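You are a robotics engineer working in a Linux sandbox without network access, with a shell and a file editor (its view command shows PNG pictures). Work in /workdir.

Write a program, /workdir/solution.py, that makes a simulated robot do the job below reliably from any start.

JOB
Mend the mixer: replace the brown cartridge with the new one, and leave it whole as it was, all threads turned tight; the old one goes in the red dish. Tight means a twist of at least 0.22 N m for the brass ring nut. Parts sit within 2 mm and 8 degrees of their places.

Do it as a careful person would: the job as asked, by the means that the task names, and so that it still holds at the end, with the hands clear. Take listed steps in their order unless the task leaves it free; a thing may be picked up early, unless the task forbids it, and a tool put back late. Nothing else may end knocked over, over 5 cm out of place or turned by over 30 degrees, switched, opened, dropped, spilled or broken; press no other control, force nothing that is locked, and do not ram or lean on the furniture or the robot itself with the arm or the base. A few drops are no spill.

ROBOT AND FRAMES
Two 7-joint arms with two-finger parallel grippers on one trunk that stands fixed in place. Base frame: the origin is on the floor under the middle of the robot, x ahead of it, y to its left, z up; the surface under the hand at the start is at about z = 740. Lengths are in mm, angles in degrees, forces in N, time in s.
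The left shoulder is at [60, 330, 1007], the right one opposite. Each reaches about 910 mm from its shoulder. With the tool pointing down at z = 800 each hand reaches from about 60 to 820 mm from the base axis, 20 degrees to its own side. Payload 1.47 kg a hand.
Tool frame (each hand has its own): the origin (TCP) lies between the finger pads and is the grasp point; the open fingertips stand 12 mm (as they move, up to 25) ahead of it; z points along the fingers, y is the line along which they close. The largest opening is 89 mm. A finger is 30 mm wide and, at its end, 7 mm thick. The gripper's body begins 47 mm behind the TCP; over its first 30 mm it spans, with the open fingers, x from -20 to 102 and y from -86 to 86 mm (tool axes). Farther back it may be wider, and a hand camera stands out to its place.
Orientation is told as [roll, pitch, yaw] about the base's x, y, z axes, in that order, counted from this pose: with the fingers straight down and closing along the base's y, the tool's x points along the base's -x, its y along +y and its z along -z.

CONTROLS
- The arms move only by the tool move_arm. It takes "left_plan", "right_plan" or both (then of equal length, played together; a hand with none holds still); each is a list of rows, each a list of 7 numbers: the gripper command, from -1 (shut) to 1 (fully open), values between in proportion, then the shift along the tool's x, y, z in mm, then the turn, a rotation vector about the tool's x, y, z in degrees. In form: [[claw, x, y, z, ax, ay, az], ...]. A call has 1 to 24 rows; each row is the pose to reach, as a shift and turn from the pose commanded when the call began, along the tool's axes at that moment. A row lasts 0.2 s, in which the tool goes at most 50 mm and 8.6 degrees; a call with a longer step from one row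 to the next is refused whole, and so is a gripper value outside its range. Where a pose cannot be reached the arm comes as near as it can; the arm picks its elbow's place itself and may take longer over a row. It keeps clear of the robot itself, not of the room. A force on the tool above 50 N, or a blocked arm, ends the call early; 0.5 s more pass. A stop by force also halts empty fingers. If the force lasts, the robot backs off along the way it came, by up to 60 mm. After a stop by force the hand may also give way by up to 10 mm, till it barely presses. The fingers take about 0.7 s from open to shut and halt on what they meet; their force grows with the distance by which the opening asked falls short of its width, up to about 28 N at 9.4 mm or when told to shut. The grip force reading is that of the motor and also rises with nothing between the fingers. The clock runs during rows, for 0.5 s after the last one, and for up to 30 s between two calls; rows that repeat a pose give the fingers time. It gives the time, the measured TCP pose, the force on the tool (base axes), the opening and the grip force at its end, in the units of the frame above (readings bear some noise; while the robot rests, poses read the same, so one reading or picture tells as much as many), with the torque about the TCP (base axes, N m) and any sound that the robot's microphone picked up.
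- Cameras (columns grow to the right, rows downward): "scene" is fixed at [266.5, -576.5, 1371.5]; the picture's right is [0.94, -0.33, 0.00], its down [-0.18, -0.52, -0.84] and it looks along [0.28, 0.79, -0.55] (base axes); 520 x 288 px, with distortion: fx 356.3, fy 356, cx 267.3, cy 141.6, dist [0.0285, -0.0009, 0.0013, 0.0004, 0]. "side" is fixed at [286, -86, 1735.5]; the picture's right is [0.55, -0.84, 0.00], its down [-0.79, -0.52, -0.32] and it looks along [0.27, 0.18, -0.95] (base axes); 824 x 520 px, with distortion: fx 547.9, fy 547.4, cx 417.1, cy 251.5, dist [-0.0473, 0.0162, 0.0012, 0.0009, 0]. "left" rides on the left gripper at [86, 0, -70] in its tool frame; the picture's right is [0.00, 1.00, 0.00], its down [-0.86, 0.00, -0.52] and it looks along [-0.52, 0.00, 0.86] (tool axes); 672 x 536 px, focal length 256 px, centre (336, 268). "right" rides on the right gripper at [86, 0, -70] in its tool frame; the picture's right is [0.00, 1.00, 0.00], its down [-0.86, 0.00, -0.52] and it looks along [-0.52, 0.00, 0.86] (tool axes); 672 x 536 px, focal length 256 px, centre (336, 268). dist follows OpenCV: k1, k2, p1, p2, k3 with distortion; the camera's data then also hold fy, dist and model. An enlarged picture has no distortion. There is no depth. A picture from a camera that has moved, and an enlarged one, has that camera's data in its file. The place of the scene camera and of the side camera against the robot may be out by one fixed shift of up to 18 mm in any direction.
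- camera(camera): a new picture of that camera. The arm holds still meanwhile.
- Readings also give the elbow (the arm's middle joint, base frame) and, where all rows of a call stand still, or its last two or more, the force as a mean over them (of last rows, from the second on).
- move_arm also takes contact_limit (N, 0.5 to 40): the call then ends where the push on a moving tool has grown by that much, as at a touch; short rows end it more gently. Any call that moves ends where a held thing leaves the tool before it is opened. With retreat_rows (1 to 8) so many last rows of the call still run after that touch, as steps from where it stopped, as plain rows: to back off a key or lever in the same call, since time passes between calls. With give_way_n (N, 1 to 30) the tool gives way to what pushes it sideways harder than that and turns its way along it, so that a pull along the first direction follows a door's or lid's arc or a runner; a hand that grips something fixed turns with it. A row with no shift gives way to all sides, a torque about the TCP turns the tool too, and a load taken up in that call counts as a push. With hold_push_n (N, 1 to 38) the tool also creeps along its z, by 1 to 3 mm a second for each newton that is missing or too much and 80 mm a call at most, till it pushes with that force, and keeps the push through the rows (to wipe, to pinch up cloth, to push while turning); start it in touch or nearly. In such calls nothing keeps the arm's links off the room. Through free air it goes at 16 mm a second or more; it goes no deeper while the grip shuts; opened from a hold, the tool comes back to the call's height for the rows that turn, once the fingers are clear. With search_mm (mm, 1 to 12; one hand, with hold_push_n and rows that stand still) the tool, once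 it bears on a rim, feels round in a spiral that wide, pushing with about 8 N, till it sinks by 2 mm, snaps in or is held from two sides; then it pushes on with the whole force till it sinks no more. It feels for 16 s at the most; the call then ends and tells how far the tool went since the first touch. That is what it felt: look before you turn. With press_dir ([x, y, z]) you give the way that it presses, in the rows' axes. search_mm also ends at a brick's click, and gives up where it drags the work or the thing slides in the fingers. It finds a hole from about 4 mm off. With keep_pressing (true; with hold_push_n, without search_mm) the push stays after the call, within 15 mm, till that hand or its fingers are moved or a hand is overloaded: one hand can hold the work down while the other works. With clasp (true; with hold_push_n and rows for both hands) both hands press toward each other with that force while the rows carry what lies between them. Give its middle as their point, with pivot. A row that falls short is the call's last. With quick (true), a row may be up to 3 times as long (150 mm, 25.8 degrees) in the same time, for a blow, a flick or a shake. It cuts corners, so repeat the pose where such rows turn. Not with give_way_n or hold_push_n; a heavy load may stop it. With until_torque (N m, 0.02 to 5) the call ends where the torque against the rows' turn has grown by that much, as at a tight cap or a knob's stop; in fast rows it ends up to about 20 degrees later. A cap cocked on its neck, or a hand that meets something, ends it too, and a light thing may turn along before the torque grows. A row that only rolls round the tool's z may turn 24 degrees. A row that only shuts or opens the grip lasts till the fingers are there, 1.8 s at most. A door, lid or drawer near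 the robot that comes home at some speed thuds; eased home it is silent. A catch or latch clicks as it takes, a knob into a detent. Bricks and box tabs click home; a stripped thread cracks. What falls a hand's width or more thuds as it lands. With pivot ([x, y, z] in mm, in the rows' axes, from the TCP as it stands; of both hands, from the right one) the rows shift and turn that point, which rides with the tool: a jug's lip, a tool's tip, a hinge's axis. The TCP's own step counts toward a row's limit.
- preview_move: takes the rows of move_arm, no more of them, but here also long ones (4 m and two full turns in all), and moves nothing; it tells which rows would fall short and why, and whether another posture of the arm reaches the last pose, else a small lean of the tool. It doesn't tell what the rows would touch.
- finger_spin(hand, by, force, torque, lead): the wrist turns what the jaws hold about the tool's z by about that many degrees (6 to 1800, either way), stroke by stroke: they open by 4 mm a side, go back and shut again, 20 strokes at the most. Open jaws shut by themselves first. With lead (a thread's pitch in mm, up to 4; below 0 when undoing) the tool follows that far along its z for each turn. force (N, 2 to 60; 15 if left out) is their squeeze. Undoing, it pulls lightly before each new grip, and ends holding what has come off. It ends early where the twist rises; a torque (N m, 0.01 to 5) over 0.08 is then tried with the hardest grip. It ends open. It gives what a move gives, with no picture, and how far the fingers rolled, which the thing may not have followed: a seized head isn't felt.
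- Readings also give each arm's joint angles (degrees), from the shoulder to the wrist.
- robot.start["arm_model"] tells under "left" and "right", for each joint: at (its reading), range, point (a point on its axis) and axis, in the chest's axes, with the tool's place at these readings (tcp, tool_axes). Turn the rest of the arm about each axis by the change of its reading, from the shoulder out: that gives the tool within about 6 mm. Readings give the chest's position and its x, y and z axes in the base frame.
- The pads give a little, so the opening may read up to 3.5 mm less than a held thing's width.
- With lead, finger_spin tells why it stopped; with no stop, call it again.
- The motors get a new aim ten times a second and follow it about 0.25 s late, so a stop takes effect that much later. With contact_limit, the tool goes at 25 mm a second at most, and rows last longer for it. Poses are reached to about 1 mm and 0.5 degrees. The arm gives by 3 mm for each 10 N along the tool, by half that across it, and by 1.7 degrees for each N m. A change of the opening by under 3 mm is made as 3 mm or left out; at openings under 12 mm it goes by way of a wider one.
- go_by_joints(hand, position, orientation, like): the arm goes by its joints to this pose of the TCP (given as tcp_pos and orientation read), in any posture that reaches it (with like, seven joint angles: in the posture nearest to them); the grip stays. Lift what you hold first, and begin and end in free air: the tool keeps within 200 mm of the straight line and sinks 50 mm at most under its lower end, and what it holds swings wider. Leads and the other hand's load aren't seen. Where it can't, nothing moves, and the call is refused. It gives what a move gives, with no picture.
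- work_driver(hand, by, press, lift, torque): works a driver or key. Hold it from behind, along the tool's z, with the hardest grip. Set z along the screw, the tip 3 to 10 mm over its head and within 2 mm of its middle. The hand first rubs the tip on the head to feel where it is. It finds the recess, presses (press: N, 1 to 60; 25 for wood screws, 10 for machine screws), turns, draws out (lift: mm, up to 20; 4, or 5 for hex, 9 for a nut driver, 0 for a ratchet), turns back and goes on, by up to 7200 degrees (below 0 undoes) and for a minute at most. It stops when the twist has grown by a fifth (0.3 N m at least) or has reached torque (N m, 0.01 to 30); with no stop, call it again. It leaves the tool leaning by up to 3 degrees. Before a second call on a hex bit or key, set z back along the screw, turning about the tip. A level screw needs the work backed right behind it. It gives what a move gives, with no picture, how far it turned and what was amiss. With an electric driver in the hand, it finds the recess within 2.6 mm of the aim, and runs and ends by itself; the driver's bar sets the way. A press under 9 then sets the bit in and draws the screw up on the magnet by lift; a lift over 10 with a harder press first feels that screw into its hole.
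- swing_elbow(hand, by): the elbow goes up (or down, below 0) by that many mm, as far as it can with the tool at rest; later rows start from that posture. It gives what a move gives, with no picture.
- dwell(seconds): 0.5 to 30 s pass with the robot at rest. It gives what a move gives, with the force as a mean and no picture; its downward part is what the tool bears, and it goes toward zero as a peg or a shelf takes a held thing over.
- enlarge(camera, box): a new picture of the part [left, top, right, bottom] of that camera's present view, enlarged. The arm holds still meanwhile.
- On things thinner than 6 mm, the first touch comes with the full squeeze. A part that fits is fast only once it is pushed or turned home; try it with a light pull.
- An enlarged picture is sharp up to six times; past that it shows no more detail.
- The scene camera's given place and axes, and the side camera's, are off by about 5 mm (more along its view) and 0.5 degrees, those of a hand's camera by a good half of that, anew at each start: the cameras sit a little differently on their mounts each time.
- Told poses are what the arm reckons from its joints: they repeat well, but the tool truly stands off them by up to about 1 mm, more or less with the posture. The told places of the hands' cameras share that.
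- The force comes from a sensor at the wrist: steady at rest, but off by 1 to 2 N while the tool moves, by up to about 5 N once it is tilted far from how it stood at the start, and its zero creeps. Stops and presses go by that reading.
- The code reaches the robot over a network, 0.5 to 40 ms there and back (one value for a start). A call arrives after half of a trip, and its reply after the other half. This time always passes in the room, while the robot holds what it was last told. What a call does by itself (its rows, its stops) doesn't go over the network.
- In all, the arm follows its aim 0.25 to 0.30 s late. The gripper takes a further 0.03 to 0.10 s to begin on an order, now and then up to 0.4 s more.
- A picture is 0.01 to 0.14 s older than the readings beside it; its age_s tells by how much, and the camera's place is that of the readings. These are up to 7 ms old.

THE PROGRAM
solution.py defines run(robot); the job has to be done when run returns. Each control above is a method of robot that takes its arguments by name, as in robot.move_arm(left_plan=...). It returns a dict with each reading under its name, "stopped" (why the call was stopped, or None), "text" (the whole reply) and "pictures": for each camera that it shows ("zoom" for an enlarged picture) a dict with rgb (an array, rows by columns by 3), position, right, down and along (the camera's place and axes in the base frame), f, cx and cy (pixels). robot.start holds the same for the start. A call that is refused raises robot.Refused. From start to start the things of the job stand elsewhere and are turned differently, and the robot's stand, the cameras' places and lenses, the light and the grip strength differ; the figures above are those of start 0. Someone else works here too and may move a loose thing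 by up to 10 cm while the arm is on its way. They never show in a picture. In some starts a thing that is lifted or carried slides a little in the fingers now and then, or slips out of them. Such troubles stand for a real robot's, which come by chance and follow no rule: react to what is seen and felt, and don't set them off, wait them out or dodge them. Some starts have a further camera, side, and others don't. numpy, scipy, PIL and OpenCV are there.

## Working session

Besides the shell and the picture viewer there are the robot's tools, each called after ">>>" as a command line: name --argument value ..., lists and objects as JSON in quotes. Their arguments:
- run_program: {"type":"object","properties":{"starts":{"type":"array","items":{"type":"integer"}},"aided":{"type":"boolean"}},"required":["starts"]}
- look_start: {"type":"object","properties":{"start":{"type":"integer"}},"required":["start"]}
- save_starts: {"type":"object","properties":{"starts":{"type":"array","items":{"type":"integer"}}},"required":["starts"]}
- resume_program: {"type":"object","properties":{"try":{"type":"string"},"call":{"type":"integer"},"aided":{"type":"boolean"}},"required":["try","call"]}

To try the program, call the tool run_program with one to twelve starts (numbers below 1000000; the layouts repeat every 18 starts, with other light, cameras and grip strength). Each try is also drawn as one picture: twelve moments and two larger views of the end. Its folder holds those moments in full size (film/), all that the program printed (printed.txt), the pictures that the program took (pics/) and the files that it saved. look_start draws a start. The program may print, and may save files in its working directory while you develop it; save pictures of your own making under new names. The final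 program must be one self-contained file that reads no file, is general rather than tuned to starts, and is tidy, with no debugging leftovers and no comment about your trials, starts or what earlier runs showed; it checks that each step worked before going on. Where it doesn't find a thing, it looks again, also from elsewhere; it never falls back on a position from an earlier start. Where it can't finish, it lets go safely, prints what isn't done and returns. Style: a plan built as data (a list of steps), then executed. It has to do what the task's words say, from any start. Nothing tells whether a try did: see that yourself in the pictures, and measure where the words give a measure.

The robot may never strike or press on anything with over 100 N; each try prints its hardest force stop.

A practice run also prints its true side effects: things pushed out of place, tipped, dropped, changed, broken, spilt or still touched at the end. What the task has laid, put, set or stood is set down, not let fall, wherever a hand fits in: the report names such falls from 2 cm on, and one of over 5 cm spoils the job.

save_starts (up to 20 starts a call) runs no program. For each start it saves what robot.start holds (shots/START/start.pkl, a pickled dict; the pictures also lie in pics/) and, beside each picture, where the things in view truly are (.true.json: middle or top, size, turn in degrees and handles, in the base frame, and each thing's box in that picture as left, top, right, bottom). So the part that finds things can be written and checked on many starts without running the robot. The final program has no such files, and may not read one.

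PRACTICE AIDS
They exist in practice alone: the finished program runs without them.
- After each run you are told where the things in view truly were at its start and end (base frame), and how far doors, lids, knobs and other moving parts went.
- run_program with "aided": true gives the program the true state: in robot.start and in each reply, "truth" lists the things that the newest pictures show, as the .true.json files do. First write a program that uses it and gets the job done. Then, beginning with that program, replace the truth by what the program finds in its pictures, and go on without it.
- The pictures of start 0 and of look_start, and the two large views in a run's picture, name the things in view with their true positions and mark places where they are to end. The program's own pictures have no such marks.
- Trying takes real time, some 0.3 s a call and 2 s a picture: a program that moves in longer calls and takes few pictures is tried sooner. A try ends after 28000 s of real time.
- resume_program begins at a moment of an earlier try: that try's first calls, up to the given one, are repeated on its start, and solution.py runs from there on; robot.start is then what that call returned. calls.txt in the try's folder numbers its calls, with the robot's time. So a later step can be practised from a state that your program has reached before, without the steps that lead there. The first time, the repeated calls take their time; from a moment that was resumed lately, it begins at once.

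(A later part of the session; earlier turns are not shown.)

>>> run_program --starts '[40,35,24,23,25,27,28,29,30,31,34]'

```text
start 40: the program ran to its end; ended at 649 s after 384 calls; force stops 0; side effects: none; picture: runs/016_start40/film.png
truly, at the start (base frame, mm): new cartridge middle [822.0, 1.0, 757.0], turned 89.0 degrees; chrome dome cover middle [677.0, 140.0, 867.0], turned -90.0 degrees; chrome mixer lever middle [646.0, 140.0, 891.0], turned -90.0 degrees; red dish top [714.0, -78.0, 753.0], turned 81.0 degrees; mixer tap body middle [653.0, 140.0, 803.0], turned -90.0 degrees; blue work board middle [655.0, 140.0, 744.0], turned -90.0 degrees
truly, at the end (base frame, mm): new cartridge middle [676.0, 140.0, 857.0], turned -91.0 degrees; chrome dome cover middle [677.0, 140.0, 867.0], turned -88.0 degrees; chrome mixer lever middle [646.0, 140.0, 891.0], turned -92.0 degrees; brown cartridge middle [714.0, -77.0, 791.0], turned -89.0 degrees; red dish top [714.0, -78.0, 753.0], turned 81.0 degrees
The mixer is mended and the old cartridge is in the dish.

start 35: the program ran to its end; ended at 781 s after 490 calls; force stops 0; side effects: none; picture: runs/016_start35/film.png
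truly, at the start (base frame, mm): new cartridge middle [806.0, 39.0, 758.0], turned -109.0 degrees; chrome dome cover middle [677.0, 140.0, 867.0], turned -90.0 degrees; chrome mixer lever middle [646.0, 140.0, 891.0], turned -90.0 degrees; red dish top [625.0, -72.0, 753.0], turned -90.0 degrees; mixer tap body middle [653.0, 140.0, 803.0], turned -90.0 degrees; red dish middle [625.0, -72.0, 760.0], turned -90.0 degrees; blue work board middle [655.0, 140.0, 744.0], turned -90.0 degrees
truly, at the end (base frame, mm): new cartridge middle [677.0, 140.0, 857.0], turned -89.0 degrees; brass ring nut middle [677.0, 140.0, 860.0], turned -107.0 degrees; chrome dome cover middle [577.0, 288.0, 759.0], turned 81.0 degrees; chrome mixer lever middle [696.0, 339.0, 762.0], turned -89.0 degrees; brown cartridge middle [625.0, -71.0, 791.0], turned -89.0 degrees; red dish top [625.0, -72.0, 753.0], turned -90.0 degrees
stand the new cartridge ready: the new cartridge cannot be set down where it should go
put the old cartridge in the dish: the old cartridge slipped out of the fingers
snap the dome on: the dome slipped out of the fingers
snap the dome on: the dome does not go onto the tap
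snap the dome on: the dome has slid too far in the fingers
snap the dome on: the dome has slid too far in the fingers
snap the dome on: the dome has slid too far in the fingers
snap the dome on: the dome has slid too far in the fingers
Not done: snap the dome on; snap the lever on; see that the old cartridge is in the dish.

start 24: the program ran to its end; ended at 709 s after 435 calls; force stops 0; side effects: none; picture: runs/016_start24/film.png
truly, at the start (base frame, mm): new cartridge middle [721.0, -41.0, 787.0], turned 4.0 degrees; chrome dome cover middle [677.0, 140.0, 867.0], turned -90.0 degrees; chrome mixer lever middle [646.0, 140.0, 891.0], turned -90.0 degrees; red dish top [625.0, -72.0, 753.0], turned -90.0 degrees; mixer tap body middle [653.0, 140.0, 803.0], turned -90.0 degrees; red dish middle [625.0, -72.0, 760.0], turned -90.0 degrees; blue work board middle [655.0, 140.0, 744.0], turned -90.0 degrees
truly, at the end (base frame, mm): new cartridge middle [676.0, 140.0, 857.0], turned -92.0 degrees; chrome dome cover middle [678.0, 140.0, 867.0], turned -91.0 degrees; chrome mixer lever middle [647.0, 141.0, 891.0], turned -92.0 degrees; brown cartridge middle [624.0, -71.0, 791.0], turned -88.0 degrees; red dish top [625.0, -72.0, 753.0], turned -90.0 degrees
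stand the new cartridge ready: the new cartridge slipped out of the fingers
stand the new cartridge ready: the new cartridge slipped out of the fingers
screw the ring nut tight: the ring nut slipped out of the fingers
screw the ring nut tight: the ring nut slipped out of the fingers
The mixer is mended and the old cartridge is in the dish.

start 23: the program ran to its end; ended at 563 s after 350 calls; force stops 0; side effects: none; picture: runs/016_start23/film.png
truly, at the start (base frame, mm): new cartridge middle [568.0, -109.0, 787.0], turned 139.0 degrees; chrome dome cover middle [527.0, 40.0, 867.0], turned -90.0 degrees; chrome mixer lever middle [496.0, 40.0, 891.0], turned -90.0 degrees; red dish top [475.0, -172.0, 753.0], turned -90.0 degrees; red dish middle [475.0, -172.0, 760.0], turned -90.0 degrees; mixer tap body middle [503.0, 40.0, 803.0], turned -90.0 degrees; blue work board middle [505.0, 40.0, 744.0], turned -90.0 degrees
truly, at the end (base frame, mm): new cartridge middle [527.0, 40.0, 857.0], turned -93.0 degrees; chrome dome cover middle [528.0, 39.0, 867.0], turned -91.0 degrees; chrome mixer lever middle [497.0, 41.0, 891.0], turned -92.0 degrees; brown cartridge middle [473.0, -175.0, 791.0], turned -90.0 degrees; red dish top [476.0, -172.0, 753.0], turned -90.0 degrees; red dish middle [476.0, -172.0, 760.0], turned -90.0 degrees; yellow duster middle [520.0, -707.0, 979.0], its own corners [[513.0, -607.0, 892.0], [506.0, -801.0, 898.0], [537.0, -796.0, 898.0], [522.0, -607.0, 905.0]], 8% lying open
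The mixer is mended and the old cartridge is in the dish.

start 25: the program ran to its end; ended at 533 s after 316 calls; force stops 0; side effects: none; picture: runs/016_start25/film.png
truly, at the start (base frame, mm): new cartridge middle [505.0, 85.0, 787.0], turned -156.0 degrees; chrome dome cover middle [527.0, 190.0, 867.0], turned -90.0 degrees; chrome mixer lever middle [496.0, 190.0, 891.0], turned -90.0 degrees; red dish top [475.0, -22.0, 753.0], turned -90.0 degrees; mixer tap body middle [503.0, 190.0, 803.0], turned -90.0 degrees; red dish middle [475.0, -22.0, 760.0], turned -90.0 degrees; blue work board middle [505.0, 190.0, 744.0], turned -90.0 degrees
truly, at the end (base frame, mm): new cartridge middle [527.0, 190.0, 857.0], turned -92.0 degrees; chrome dome cover middle [528.0, 190.0, 867.0], turned -90.0 degrees; chrome mixer lever middle [496.0, 191.0, 891.0], turned -92.0 degrees; brown cartridge middle [473.0, -21.0, 791.0], turned -89.0 degrees; red dish top [475.0, -22.0, 753.0], turned -90.0 degrees; yellow duster middle [520.0, -557.0, 979.0], its own corners [[513.0, -457.0, 892.0], [506.0, -651.0, 898.0], [537.0, -646.0, 898.0], [522.0, -457.0, 905.0]], 8% lying open; mixer tap body middle [504.0, 190.0, 803.0], turned -90.0 degrees; blue work board middle [505.0, 190.0, 744.0], turned -90.0 degrees
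The mixer is mended and the old cartridge is in the dish.

start 27: the program ran to its end; ended at 581 s after 354 calls; force stops 0; side effects: none; picture: runs/016_start27/film.png
truly, at the start (base frame, mm): new cartridge middle [702.0, -61.0, 787.0], turned -143.0 degrees; chrome dome cover middle [627.0, 90.0, 867.0], turned -90.0 degrees; chrome mixer lever middle [596.0, 90.0, 891.0], turned -90.0 degrees; red dish top [575.0, -122.0, 753.0], turned -90.0 degrees; mixer tap body middle [603.0, 90.0, 803.0], turned -90.0 degrees; blue work board middle [605.0, 90.0, 744.0], turned -90.0 degrees; red dish middle [575.0, -122.0, 760.0], turned -90.0 degrees
truly, at the end (base frame, mm): new cartridge middle [627.0, 89.0, 857.0], turned -89.0 degrees; chrome dome cover middle [628.0, 90.0, 867.0], turned -90.0 degrees; chrome mixer lever middle [597.0, 89.0, 891.0], turned -89.0 degrees; brown cartridge middle [576.0, -122.0, 791.0], turned -90.0 degrees; red dish top [575.0, -122.0, 753.0], turned -90.0 degrees
The mixer is mended and the old cartridge is in the dish.

start 28: the program ran to its end; ended at 523 s after 325 calls; force stops 0; side effects: none; picture: runs/016_start28/film.png
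truly, at the start (base frame, mm): new cartridge middle [703.0, 29.0, 787.0], turned -141.0 degrees; chrome dome cover middle [627.0, 190.0, 867.0], turned -90.0 degrees; chrome mixer lever middle [596.0, 190.0, 891.0], turned -90.0 degrees; red dish top [575.0, -22.0, 753.0], turned -90.0 degrees; mixer tap body middle [603.0, 190.0, 803.0], turned -90.0 degrees; blue work board middle [605.0, 190.0, 744.0], turned -90.0 degrees
truly, at the end (base frame, mm): new cartridge middle [626.0, 190.0, 857.0], turned -90.0 degrees; chrome dome cover middle [627.0, 189.0, 867.0], turned -91.0 degrees; chrome mixer lever middle [596.0, 190.0, 891.0], turned -91.0 degrees; brown cartridge middle [575.0, -21.0, 791.0], turned -89.0 degrees; red dish top [575.0, -22.0, 753.0], turned -90.0 degrees; yellow duster middle [620.0, -557.0, 979.0], its own corners [[613.0, -457.0, 892.0], [606.0, -651.0, 898.0], [637.0, -646.0, 898.0], [622.0, -457.0, 905.0]], 8% lying open; mixer tap body middle [603.0, 190.0, 803.0], turned -90.0 degrees
The mixer is mended and the old cartridge is in the dish.

start 29: the program ran to its end; ended at 617 s after 349 calls; force stops 0; side effects: none; picture: runs/016_start29/film.png
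truly, at the start (base frame, mm): new cartridge middle [688.0, -154.0, 787.0], turned -112.0 degrees; chrome dome cover middle [627.0, 40.0, 867.0], turned -90.0 degrees; chrome mixer lever middle [596.0, 40.0, 891.0], turned -90.0 degrees; red dish top [575.0, -172.0, 753.0], turned -90.0 degrees; mixer tap body middle [603.0, 40.0, 803.0], turned -90.0 degrees; blue work board middle [605.0, 40.0, 744.0], turned -90.0 degrees
truly, at the end (base frame, mm): new cartridge middle [627.0, 39.0, 857.0], turned -92.0 degrees; chrome dome cover middle [628.0, 39.0, 867.0], turned -90.0 degrees; chrome mixer lever middle [597.0, 39.0, 891.0], turned -90.0 degrees; brown cartridge middle [573.0, -174.0, 791.0], turned -110.0 degrees; red dish top [575.0, -172.0, 753.0], turned -90.0 degrees; red dish middle [575.0, -172.0, 760.0], turned -90.0 degrees
The mixer is mended and the old cartridge is in the dish.

start 30: the program ran to its end; ended at 681 s after 387 calls; force stops 0; side effects: none; picture: runs/016_start30/film.png
truly, at the start (base frame, mm): new cartridge middle [690.0, -114.0, 787.0], turned -99.0 degrees; chrome dome cover middle [627.0, -10.0, 867.0], turned -90.0 degrees; chrome mixer lever middle [596.0, -10.0, 891.0], turned -90.0 degrees; red dish top [575.0, -222.0, 753.0], turned -90.0 degrees; red dish middle [575.0, -222.0, 760.0], turned -90.0 degrees; mixer tap body middle [603.0, -10.0, 803.0], turned -90.0 degrees
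truly, at the end (base frame, mm): new cartridge middle [626.0, -10.0, 857.0], turned -90.0 degrees; chrome dome cover middle [628.0, -10.0, 867.0], turned -90.0 degrees; chrome mixer lever middle [596.0, -11.0, 891.0], turned -89.0 degrees; brown cartridge middle [573.0, -220.0, 791.0], turned -110.0 degrees; red dish top [575.0, -222.0, 753.0], turned -90.0 degrees; red dish middle [575.0, -222.0, 760.0], turned -90.0 degrees
The mixer is mended and the old cartridge is in the dish.

start 31: the program ran to its end; ended at 584 s after 346 calls; force stops 0; side effects: none; picture: runs/016_start31/film.png
truly, at the start (base frame, mm): new cartridge middle [696.0, -62.0, 787.0], turned -100.0 degrees; chrome dome cover middle [627.0, 90.0, 867.0], turned -90.0 degrees; chrome mixer lever middle [596.0, 90.0, 891.0], turned -90.0 degrees; red dish top [575.0, -122.0, 753.0], turned -90.0 degrees; mixer tap body middle [603.0, 90.0, 803.0], turned -90.0 degrees; blue work board middle [605.0, 90.0, 744.0], turned -90.0 degrees
truly, at the end (base frame, mm): new cartridge middle [626.0, 90.0, 857.0], turned -90.0 degrees; chrome dome cover middle [628.0, 90.0, 867.0], turned -90.0 degrees; chrome mixer lever middle [597.0, 90.0, 891.0], turned -90.0 degrees; brown cartridge middle [575.0, -122.0, 791.0], turned -88.0 degrees; red dish top [575.0, -122.0, 753.0], turned -90.0 degrees
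The mixer is mended and the old cartridge is in the dish.

start 34: the program ran to its end; ended at 543 s after 335 calls; force stops 0; side effects: none; picture: runs/016_start34/film.png
truly, at the start (base frame, mm): new cartridge middle [570.0, 21.0, 787.0], turned 104.0 degrees; chrome dome cover middle [577.0, 140.0, 867.0], turned -90.0 degrees; chrome mixer lever middle [546.0, 140.0, 891.0], turned -90.0 degrees; red dish top [525.0, -72.0, 753.0], turned -90.0 degrees; red dish middle [525.0, -72.0, 760.0], turned -90.0 degrees; mixer tap body middle [553.0, 140.0, 803.0], turned -90.0 degrees; blue work board middle [555.0, 140.0, 744.0], turned -90.0 degrees
truly, at the end (base frame, mm): new cartridge middle [577.0, 140.0, 857.0], turned -91.0 degrees; chrome dome cover middle [578.0, 140.0, 867.0], turned -88.0 degrees; chrome mixer lever middle [547.0, 140.0, 891.0], turned -91.0 degrees; brown cartridge middle [526.0, -71.0, 791.0], turned -91.0 degrees; red dish top [526.0, -72.0, 753.0], turned -90.0 degrees; yellow duster middle [570.0, -607.0, 979.0], its own corners [[563.0, -507.0, 892.0], [556.0, -701.0, 898.0], [587.0, -696.0, 898.0], [572.0, -507.0, 905.0]], 8% lying open; mixer tap body middle [554.0, 140.0, 803.0], turned -90.0 degrees
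The mixer is mended and the old cartridge is in the dish.
```

```bash
cd /workdir; ls runs | tail -20; cat runs/016_start35/printed.txt; wc -l runs/016_start35/trace.txt; ls runs/016_start35
```

```text
014_start22
014_start26
014_start32
015_start20
015_start21
015_start22
015_start24
015_start33
015_start37
016_start23
016_start24
016_start25
016_start27
016_start28
016_start29
016_start30
016_start31
016_start34
016_start35
016_start40
stand the new cartridge ready: the new cartridge cannot be set down where it should go
put the old cartridge in the dish: the old cartridge slipped out of the fingers
snap the dome on: the dome slipped out of the fingers
snap the dome on: the dome does not go onto the tap
snap the dome on: the dome has slid too far in the fingers
snap the dome on: the dome has slid too far in the fingers
snap the dome on: the dome has slid too far in the fingers
snap the dome on: the dome has slid too far in the fingers
Not done: snap the dome on; snap the lever on; see that the old cartridge is in the dish.
729 runs/016_start35/trace.txt
calls.txt
film
film.png
log.pkl
pics
printed.txt
solution.py
trace.txt
```

```bash
cd /workdir; cat src/a_head.py src/b_shapes.py src/c_vision.py
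```

```text
"""Mend the mixer tap: take it apart, swap the cartridge and build it up again.

The hand cameras find every part by matching a small edge model of it, on the table as well
as between the fingers.  The job is the list of steps in PLAN, at the end of this file.
Lengths are in mm, angles in degrees, forces in N; a pose is a 4 x 4 matrix.
"""
import copy
import itertools
import math
from dataclasses import dataclass, replace

import cv2
import numpy as np
from scipy.optimize import least_squares
from scipy.spatial.transform import Rotation

TABLE = 740.0
BOARD = TABLE + 9
DISH_FLOOR = BOARD + 4
BLOCK_TOP = BOARD + 26
RIM = BOARD + 108
THREAD_PITCH = 1.5
MAX_OPENING = 89.0


class Trouble(Exception):
    """A step cannot be finished."""


# ---------------------------------------------------------------- geometry

def pose(at=(0, 0, 0), yaw=0.0, pitch=0.0, roll=0.0):
    result = np.eye(4)
    result[:3, :3] = Rotation.from_euler('xyz', [roll, pitch, yaw], degrees=True).as_matrix()
    result[:3, 3] = at
    return result


def tool_pose(at, yaw=0.0, pitch=0.0, roll=0.0):
    """The pose of a hand; with all angles zero its fingers point straight down."""
    return pose(at, yaw, pitch, roll) @ np.diag([-1.0, 1.0, -1.0, 1.0])


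def tool_angles(tool):
    """Yaw, pitch and roll of a hand."""
    upright = tool[:3, :3] @ np.diag([-1.0, 1.0, -1.0])
    return Rotation.from_matrix(upright).as_euler('xyz', degrees=True)[::-1]


def moved(frame, shift=(0, 0, 0), turn=(0, 0, 0)):
    """The frame shifted, and turned about its own origin, along the outer axes."""
    result = frame.copy()
    result[:3, :3] = Rotation.from_rotvec(turn, degrees=True).as_matrix() @ frame[:3, :3]
    result[:3, 3] += shift
    return result


def apply(frame, points):
    return np.asarray(points, float) @ frame[:3, :3].T + frame[:3, 3]


def inverse(frame):
    return np.linalg.inv(frame)


def place_of(frame):
    return frame[:3, 3].copy()


def heading(frame):
    return math.degrees(math.atan2(frame[1, 0], frame[0, 0]))


def tilt(frame):
    return math.degrees(math.acos(np.clip(frame[2, 2], -1, 1)))


def lies(frame):
    return tilt(frame) > 45


def axis_heading(frame):
    """The way that a lying part's top points."""
    return math.degrees(math.atan2(frame[1, 2], frame[0, 2]))


def raised(frame, height):
    result = frame.copy()
    result[..., 2, 3] += height
    return result


def turn_between(one, other):
    """The rotation vector that turns one frame into the other, along the outer axes."""
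    return Rotation.from_matrix(other[:3, :3] @ one[:3, :3].T).as_rotvec(degrees=True)


def differ(one, other, shift, turn):
    return (np.linalg.norm(place_of(other) - place_of(one)) > shift
            or np.linalg.norm(turn_between(one, other)) > turn)


def straight(start, goal, step=40.0, turn=8.0):
    """Poses from start to goal, at most step and turn apart."""
    shift, rotation = place_of(goal) - place_of(start), turn_between(start, goal)
    count = math.ceil(max(np.linalg.norm(shift) / step, np.linalg.norm(rotation) / turn, 1))
    return [moved(start, shift * k / count, rotation * k / count) for k in range(1, count + 1)]


def apart(one, other):
    """Level distance between the origins of two frames."""
    return float(np.linalg.norm(one[:2, 3] - other[:2, 3]))


def wrap(angle, period=360.0):
    return (angle + period / 2) % period - period / 2


def span(half, step):
    return np.arange(-round(half / step), round(half / step) + 1) * step


def grid(*axes):
    return np.stack(np.meshgrid(*axes, indexing='ij'), -1).reshape(-1, len(axes)).astype(float)


def level(angle, radius=1.0):
    angle = np.radians(angle)
    return np.stack([np.cos(angle), np.sin(angle), 0 * angle], -1) * radius


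# ---------------------------------------------------------------- models of the things
# A model's origin is the middle of its foot; x points along its handle, key or spout.

def ring(radius, z, corners=48, at=(0, 0)):
    return polygon(level(np.arange(corners) * 360 / corners, radius) + [*at, z])


def polygon(points):
    return list(zip(points, np.roll(points, -1, axis=0)))


def rectangle(x0, x1, half_width, z):
    return polygon([(x0, -half_width, z), (x1, -half_width, z), (x1, half_width, z), (x0, half_width, z)])


def mirrored(start, end):
    return [(start, end), (np.multiply(start, (1, -1, 1)), np.multiply(end, (1, -1, 1)))]


@dataclass
class Shape:
    """Edges to look for, and the solids that may hide them."""
    edges: list
    walls: list = ()      # (radius, z0, z1): round walls, seen by their outline
    tubes: list = ()      # (inner radius, outer radius, z0, z1)
    boxes: list = ()      # (lowest corner, highest corner)

    def outline(self, eye, spacing):
        """Points on the edges that show from eye, and the edges' directions there."""
        segments = list(self.edges)
        bearing = math.degrees(math.atan2(eye[1], eye[0]))
        for radius, z0, z1 in self.walls:
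            graze = math.degrees(math.acos(min(1.0, radius / math.hypot(*eye[:2]))))
            for foot in level(bearing + np.array([-graze, graze]), radius):
                segments.append((foot + (0, 0, z0), foot + (0, 0, z1)))
        start, end = np.array(segments, float).transpose(1, 0, 2)
        length = np.linalg.norm(end - start, axis=1)
        marks = np.arange(spacing / 2, length.sum(), spacing)
        index = np.searchsorted(np.cumsum(length), marks)
        along = (end - start)[index] / length[index, None]
        points = end[index] - along * (np.cumsum(length)[index] - marks)[:, None]
        shown = self.shows(points, eye)
        return points[shown], along[shown]

    def shows(self, points, eye):
        ray = (eye - points) / np.linalg.norm(eye - points, axis=1, keepdims=True)
        probe = points[:, None] + ray[:, None] * np.geomspace(1, 90, 40)[:, None]
        radius, z = np.hypot(probe[..., 0], probe[..., 1]), probe[..., 2]
        hidden = np.zeros(z.shape, bool)
        for inner, outer, z0, z1 in self.tubes:
            hidden |= (radius >= inner) & (radius < outer - 0.3) & (z > z0) & (z < z1 - 0.2)
        for low, high in self.boxes:
            hidden |= ((probe > np.add(low, 0.2)) & (probe < np.subtract(high, 0.2))).all(-1)
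        return ~hidden.any(1)


def cartridge(edges, walls=(), boxes=()):
    rings = ring(17.5, 0.5) + ring(17.5, 28.9) + ring(12, 30) + ring(12, 54.9) + ring(11.1, 56)
    return Shape(rings + edges, [(17.5, 1, 29), (12, 30, 55), *walls], [(0, 17.5, 0, 29.3), (0, 12, 0, 55.3)],
                 [((-5, -5, 55), (5, 5, 74)), *boxes])


DOTS = np.array([(10, -5, 26.2), (10, 5, 26.2)])      # the lever's red dot and its blue dot
KEY_SPOTS = np.array([(17.8, -2, 30), (17.8, 2, 30), (19, 0, 8), (19, 0, 16), (19, 0, 24)])
SHOULDER_SPOTS = level(np.arange(0, 360, 45), 14.5) + (0, 0, 30)
BODY_SPOTS = np.vstack([SHOULDER_SPOTS, SHOULDER_SPOTS * (0.75, 0.75, 0.5)])
NECK_SPOTS = level(np.arange(0, 360, 45), 9.2) + (0, 0, 56)
STEM_EDGES = (rectangle(-5, 5, 5, 56) + rectangle(-3.9, 3.9, 3.9, 76)
              + [((x, y, 56), (x, y, 72)) for x in (-5, 5) for y in (-5, 5)])
KEY_EDGES = mirrored((19, 4, 1), (19, 4, 29)) + [((16.2, -4, 30), (16.2, 4, 30))]

DOT_RINGS = Shape(ring(2.8, DOTS[0, 2], 12, DOTS[0, :2]) + ring(2.8, DOTS[1, 2], 12, DOTS[1, :2]))
HUB = Shape(ring(20.5, 26) + ring(22.5, 24), tubes=[(0, 22.5, 0, 24), (0, 20.5, 0, 26)])
LEVER = Shape(HUB.edges + DOT_RINGS.edges + mirrored((24, 10, 22.8), (82, 10, 22.8)),
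              tubes=HUB.tubes, boxes=[((18, -8, 15), (84, 8, 25))])
DOME = Shape(ring(13.4, 20) + ring(22, 19.7) + ring(24.5, 16), tubes=[(14, 24.5, 0, 16), (14, 22, 0, 19.7)])
NUT = Shape(ring(12.7, 22.3, 12) + ring(19.9, 22.6, 12) + ring(20.2, 7.6),
            tubes=[(13.4, 19.2, 8, 22), (13.4, 20.2, 0, 7.6)])
ROUND_NUT = Shape(ring(12.4, 22.3) + ring(19.5, 22.6))
CARTRIDGE = cartridge(STEM_EDGES + KEY_EDGES, boxes=[((16, -4, 0), (19, 4, 30))])
ROUND_CARTRIDGE = cartridge([], walls=[(5.8, 57, 75)])
STEM = Shape(STEM_EDGES, boxes=CARTRIDGE.boxes)
MOUTH = Shape(ring(20.6, -0.4) + ring(24.5, -0.5))
NECK = Shape(ring(12, 54.9) + ring(11.1, 56) + STEM_EDGES, [(12, 38, 55)], CARTRIDGE.tubes, CARTRIDGE.boxes)
BLOCK = Shape(rectangle(-60, 100, 60, -82.6), tubes=[(0, 26, -80, 20)], boxes=[((0, -14, -60), (115, 14, -15))])
DISH = Shape(rectangle(-54, 54, 44, 21))
BOARD_TOP = Shape(rectangle(-100, 100, 265, 0))


@dataclass(eq=False)
class Kind:
    """What is known of a kind of part."""
    shape: Shape
    rough: Shape          # the same from all sides, for the first search
    bulk: list            # (x0, x1, radius, z0, z1): the room that it takes
    period: float         # the turn after which it looks alike; 0 if it is round
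    spins: range          # turns of the hand about it at which the jaws can take it
    width: float          # the opening that the jaws read when they hold it
    tips: float           # the fingertips' height over its foot when it is held,
    lowest: float         # and the least height of their corners
    seat: float           # its foot's height over the tap's rim when it is home,
    rest: float           # when it has been put on but not yet made fast,
    gate: float           # just before it enters the close fit,
    clear: float          # and when it is lifted clear of the tap
    pull: float           # the force that may be used to lift it off

    @property
    def height(self):
        return max(block[4] for block in self.bulk)

    def as_round(self):
        """The kind with no regard to its turn, which cannot be told while it lies."""
        return replace(self, shape=self.rough, period=0)


LEVER_KIND = Kind(LEVER, HUB, [(0, 0, 22.5, 0, 26), (25, 75, 11, 14, 26)], 360, range(-30, 31, 15),
                  width=44.8, tips=4.5, lowest=2.5, seat=21, rest=22, gate=36, clear=44, pull=16)
DOME_KIND = Kind(DOME, DOME, [(0, 0, 24.5, 0, 20)], 0, range(-180, 180, 15),
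                 width=47.2, tips=5, lowest=2.5, seat=0, rest=1, gate=19, clear=44, pull=16)
NUT_KIND = Kind(NUT, ROUND_NUT, [(0, 0, 20.5, 0, 23)], 30, range(-180, 180, 30),
                width=38.6, tips=7, lowest=2.5, seat=-8, rest=-3.5, gate=21, clear=44, pull=7)
CARTRIDGE_KIND = Kind(CARTRIDGE, ROUND_CARTRIDGE, [(0, 0, 19, 0, 30), (0, 0, 12, 30, 76)], 360, range(-180, 180, 15),
                      width=24, tips=41, lowest=32, seat=-38, rest=-38, gate=-6, clear=7, pull=9)
LYING_AXIS = 17.5


@dataclass(eq=False)
class Part:
    name: str
    kind: Kind
    blue: bool = False
    pose: np.ndarray = None           # none while it is carried or missing
    last_place: np.ndarray = None     # where to look first when it is missing


# ---------------------------------------------------------------- seeing

CAMERA_MOUNT = pose((86, 0, -70), pitch=-31.16) @ pose(yaw=90)


def hand_boxes(opening):
    """The palm, the fingers and their links as boxes in the tool frame."""
    half, tip = opening / 2, fingertip(opening)
    boxes = [((-25, -90, -90), (28, 90, -45))]
    for side in (-1, 1):
        for depth, back, front in ((8, 16, -1), (12, 38, 16), (20, 52, 37), (32, 62, 48), (45, 70, 58)):
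            y0, y1 = sorted((side * half, side * (half + depth)))
            boxes.append(((-16, y0, tip - back), (16, y1, tip - front)))
    return boxes


def fingertip(opening):
    """How far the fingertips stand ahead of the TCP."""
    return float(np.interp(opening, [24, 40, 56, 70, 89], [25.4, 24.4, 22.2, 18.9, 12.6]))


class View:
    """A hand camera's picture with the camera's pose."""

    def __init__(self, picture, tool, mount, opening):
        self.rgb = np.asarray(picture['rgb'], np.float32)
        self.focal = picture['f']
        self.centre = np.array([picture['cx'], picture['cy']])
        self.size = np.array(self.rgb.shape[1::-1])
        self.tool, self.mount, self.opening = tool, mount, opening
        self.fields = {}

    @property
    def camera(self):
        return self.tool @ self.mount

    def masked(self, kept):
        """The same view, faded to plain grey where kept goes from 1 to 0."""
        other = copy.copy(self)
        other.rgb, other.fields = (120 + (self.rgb - 120) * kept[..., None]).astype(np.float32), {}
        return other

    def project(self, points):
        local = apply(inverse(self.camera), points)
        return self.centre + self.focal * local[..., :2] / np.maximum(local[..., 2:], 1.0)

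    def on_plane(self, pixels, z):
        rays = np.insert((np.asarray(pixels) - self.centre) / self.focal, 2, 1, axis=-1) @ self.camera[:3, :3].T
        eye = place_of(self.camera)
        return eye + rays * ((z - eye[2]) / np.minimum(rays[..., 2:], -1e-3))

    def scale(self, point):
        """Pixels for each mm at this point."""
        return self.focal / max(30.0, apply(inverse(self.camera), point)[2])

    def shows(self, points):
        """Whether the points are in the picture and not behind the hand."""
        pixels = self.project(points)
        free = ((pixels > 1) & (pixels < self.size - 2)).all(-1)
        eye = place_of(self.mount)
        ray = apply(inverse(self.tool), points) - eye + 1e-9
        for corners in hand_boxes(self.opening):
            low, high = ((np.array(corner) - eye) / ray for corner in corners)
            free &= np.minimum(low, high).max(-1) > np.minimum(np.maximum(low, high).min(-1), 1)
        return free

    def sample(self, pixels, image=None):
        count = pixels.size // 2
        sheet = np.zeros((count // 1000 + 1, 1000, 2), np.float32)
        sheet.reshape(-1, 2)[:count] = pixels.reshape(-1, 2)
        values = cv2.remap(self.rgb if image is None else image, sheet, None, cv2.INTER_LINEAR)
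        return values.reshape(sheet.size // 2, -1)[:count].reshape(pixels.shape[:-1] + (-1,))

    def colours(self, points):
        return self.sample(self.project(points))

    def edge_field(self, blur):
        """Edge direction at each pixel as (cos, sin) of its double angle, short where it is weak."""
        blur = round(max(blur, 0.7), 1)
        if blur not in self.fields:
            image = cv2.GaussianBlur(np.log(self.rgb + 25), (0, 0), blur)
            gx, gy = (cv2.Sobel(image, -1, *order, scale=blur / 8) for order in ((1, 0), (0, 1)))
            xx, yy, xy = (gx * gx).sum(2), (gy * gy).sum(2), (gx * gy).sum(2)
            self.fields[blur] = np.dstack([xx - yy, 2 * xy]) / (xx + yy + 0.04 ** 2)[..., None]
        return self.fields[blur]

    def edge_points(self, shape, frame, spacing):
        """A shape's visible edge points in the room, with the edges' normals in the picture."""
        points, along = shape.outline(apply(inverse(frame), place_of(self.camera)), spacing)
        points, ahead = apply(frame, points), apply(frame, points + 0.1 * along)
        tangent = self.project(ahead) - self.project(points)
        normal = tangent[:, ::-1] * (1, -1) / (np.linalg.norm(tangent, axis=1, keepdims=True) + 1e-9)
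        return points, normal

    def scores(self, shape, frame, shifts, step):
        """How well the shape's edges are met (1 at best) for each shift of its frame."""
        scale = self.scale(place_of(frame))
        points, normal = self.edge_points(shape, frame, max(1.5, 2 / scale, step))
        shown = self.shows(points) | (np.abs(shifts).max() > 15)
        count = max(shown.sum(), 0.7 * len(shown), 1)
        if not shown.any():
            return np.zeros(len(shifts))
        points, (nx, ny) = points[shown], normal[shown].T
        found = self.sample(self.project(points + shifts[:, None]), self.edge_field(0.6 * step * scale))
        return (found[..., 0] @ (nx * nx - ny * ny) + found[..., 1] @ (2 * nx * ny)) / count

    def score(self, shape, frame):
        return float(self.scores(shape, frame, np.zeros((1, 3)), 0.6)[0])

    def scan(self, shape, frames, shifts, step):
        """The best shift of each frame, as (score, frame), best first."""
        found = []
        for frame in frames:
            scores = self.scores(shape, frame, shifts, step)
            found.append((float(scores.max()), moved(frame, shifts[scores.argmax()])))
        return sorted(found, key=lambda hit: -hit[0])

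    def refine(self, shape, frame, slack, axes=np.eye(3), reaches=(2, 1.4, 1, 0.7, 0.5, 0.5)):
        """Pull the shape onto the picture's edges; slack holds three shifts and three turns along axes."""
        image = np.log(self.rgb + 25)
        scale = self.scale(place_of(frame))
        change = np.zeros(6)

        def changed(by):
            return moved(frame, axes @ by[:3], axes @ by[3:])

        for reach in reaches:
            now = changed(change)
            points, normal = self.edge_points(shape, now, max(0.7, 1.5 / scale))
            shown = self.shows(points)
            if shown.sum() < 12:
                break
            points, normal = points[shown], normal[shown]
            pixels = self.project(points)
            reach = max(reach * scale, 1.5)
            offsets = np.linspace(-1.5, 1.5, 25) * reach
            soft = cv2.GaussianBlur(image, (0, 0), max(0.6, reach / 5))
            profile = self.sample(pixels[:, None] + normal[:, None] * offsets[:, None], soft)
            slope = np.linalg.norm(np.gradient(profile, axis=1), axis=2)
            peak = (slope >= np.roll(slope, 1, 1)) & (slope >= np.roll(slope, -1, 1))
            peak[:, [0, -1]] = False
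            merit = peak * np.sqrt(slope) * np.exp(-0.5 * (offsets / reach) ** 2)
            best, rows = merit.argmax(1).clip(1, 23), np.arange(len(points))
            before, top, after = (slope[rows, best + k] for k in (-1, 0, 1))
            fraction = (0.5 * (after - before) / np.maximum(2 * top - before - after, 1e-9)).clip(-0.5, 0.5)
            miss = (offsets[best] + fraction * reach / 8) / scale
            weight = peak.any(1) * top ** 2 / (top ** 2 + 0.015 ** 2)
            local = apply(inverse(now), points)
            jacobian = np.stack([((self.project(apply(changed(change + 0.01 * unit), local)) - pixels)
                                  * normal).sum(1) / 0.01 / scale for unit in np.eye(6)], 1)
            stiffness, step = np.diag(np.asarray(slack, float) ** -2), np.zeros(6)
            for _ in range(5):
                trust = weight / (1 + ((miss - jacobian @ step) / (0.35 * reach / scale)) ** 2) / 0.7 ** 2
                step = np.linalg.solve(jacobian.T * trust @ jacobian + stiffness,
                                       jacobian.T * trust @ miss - stiffness @ change)
            change = change + step
        return changed(change)
```

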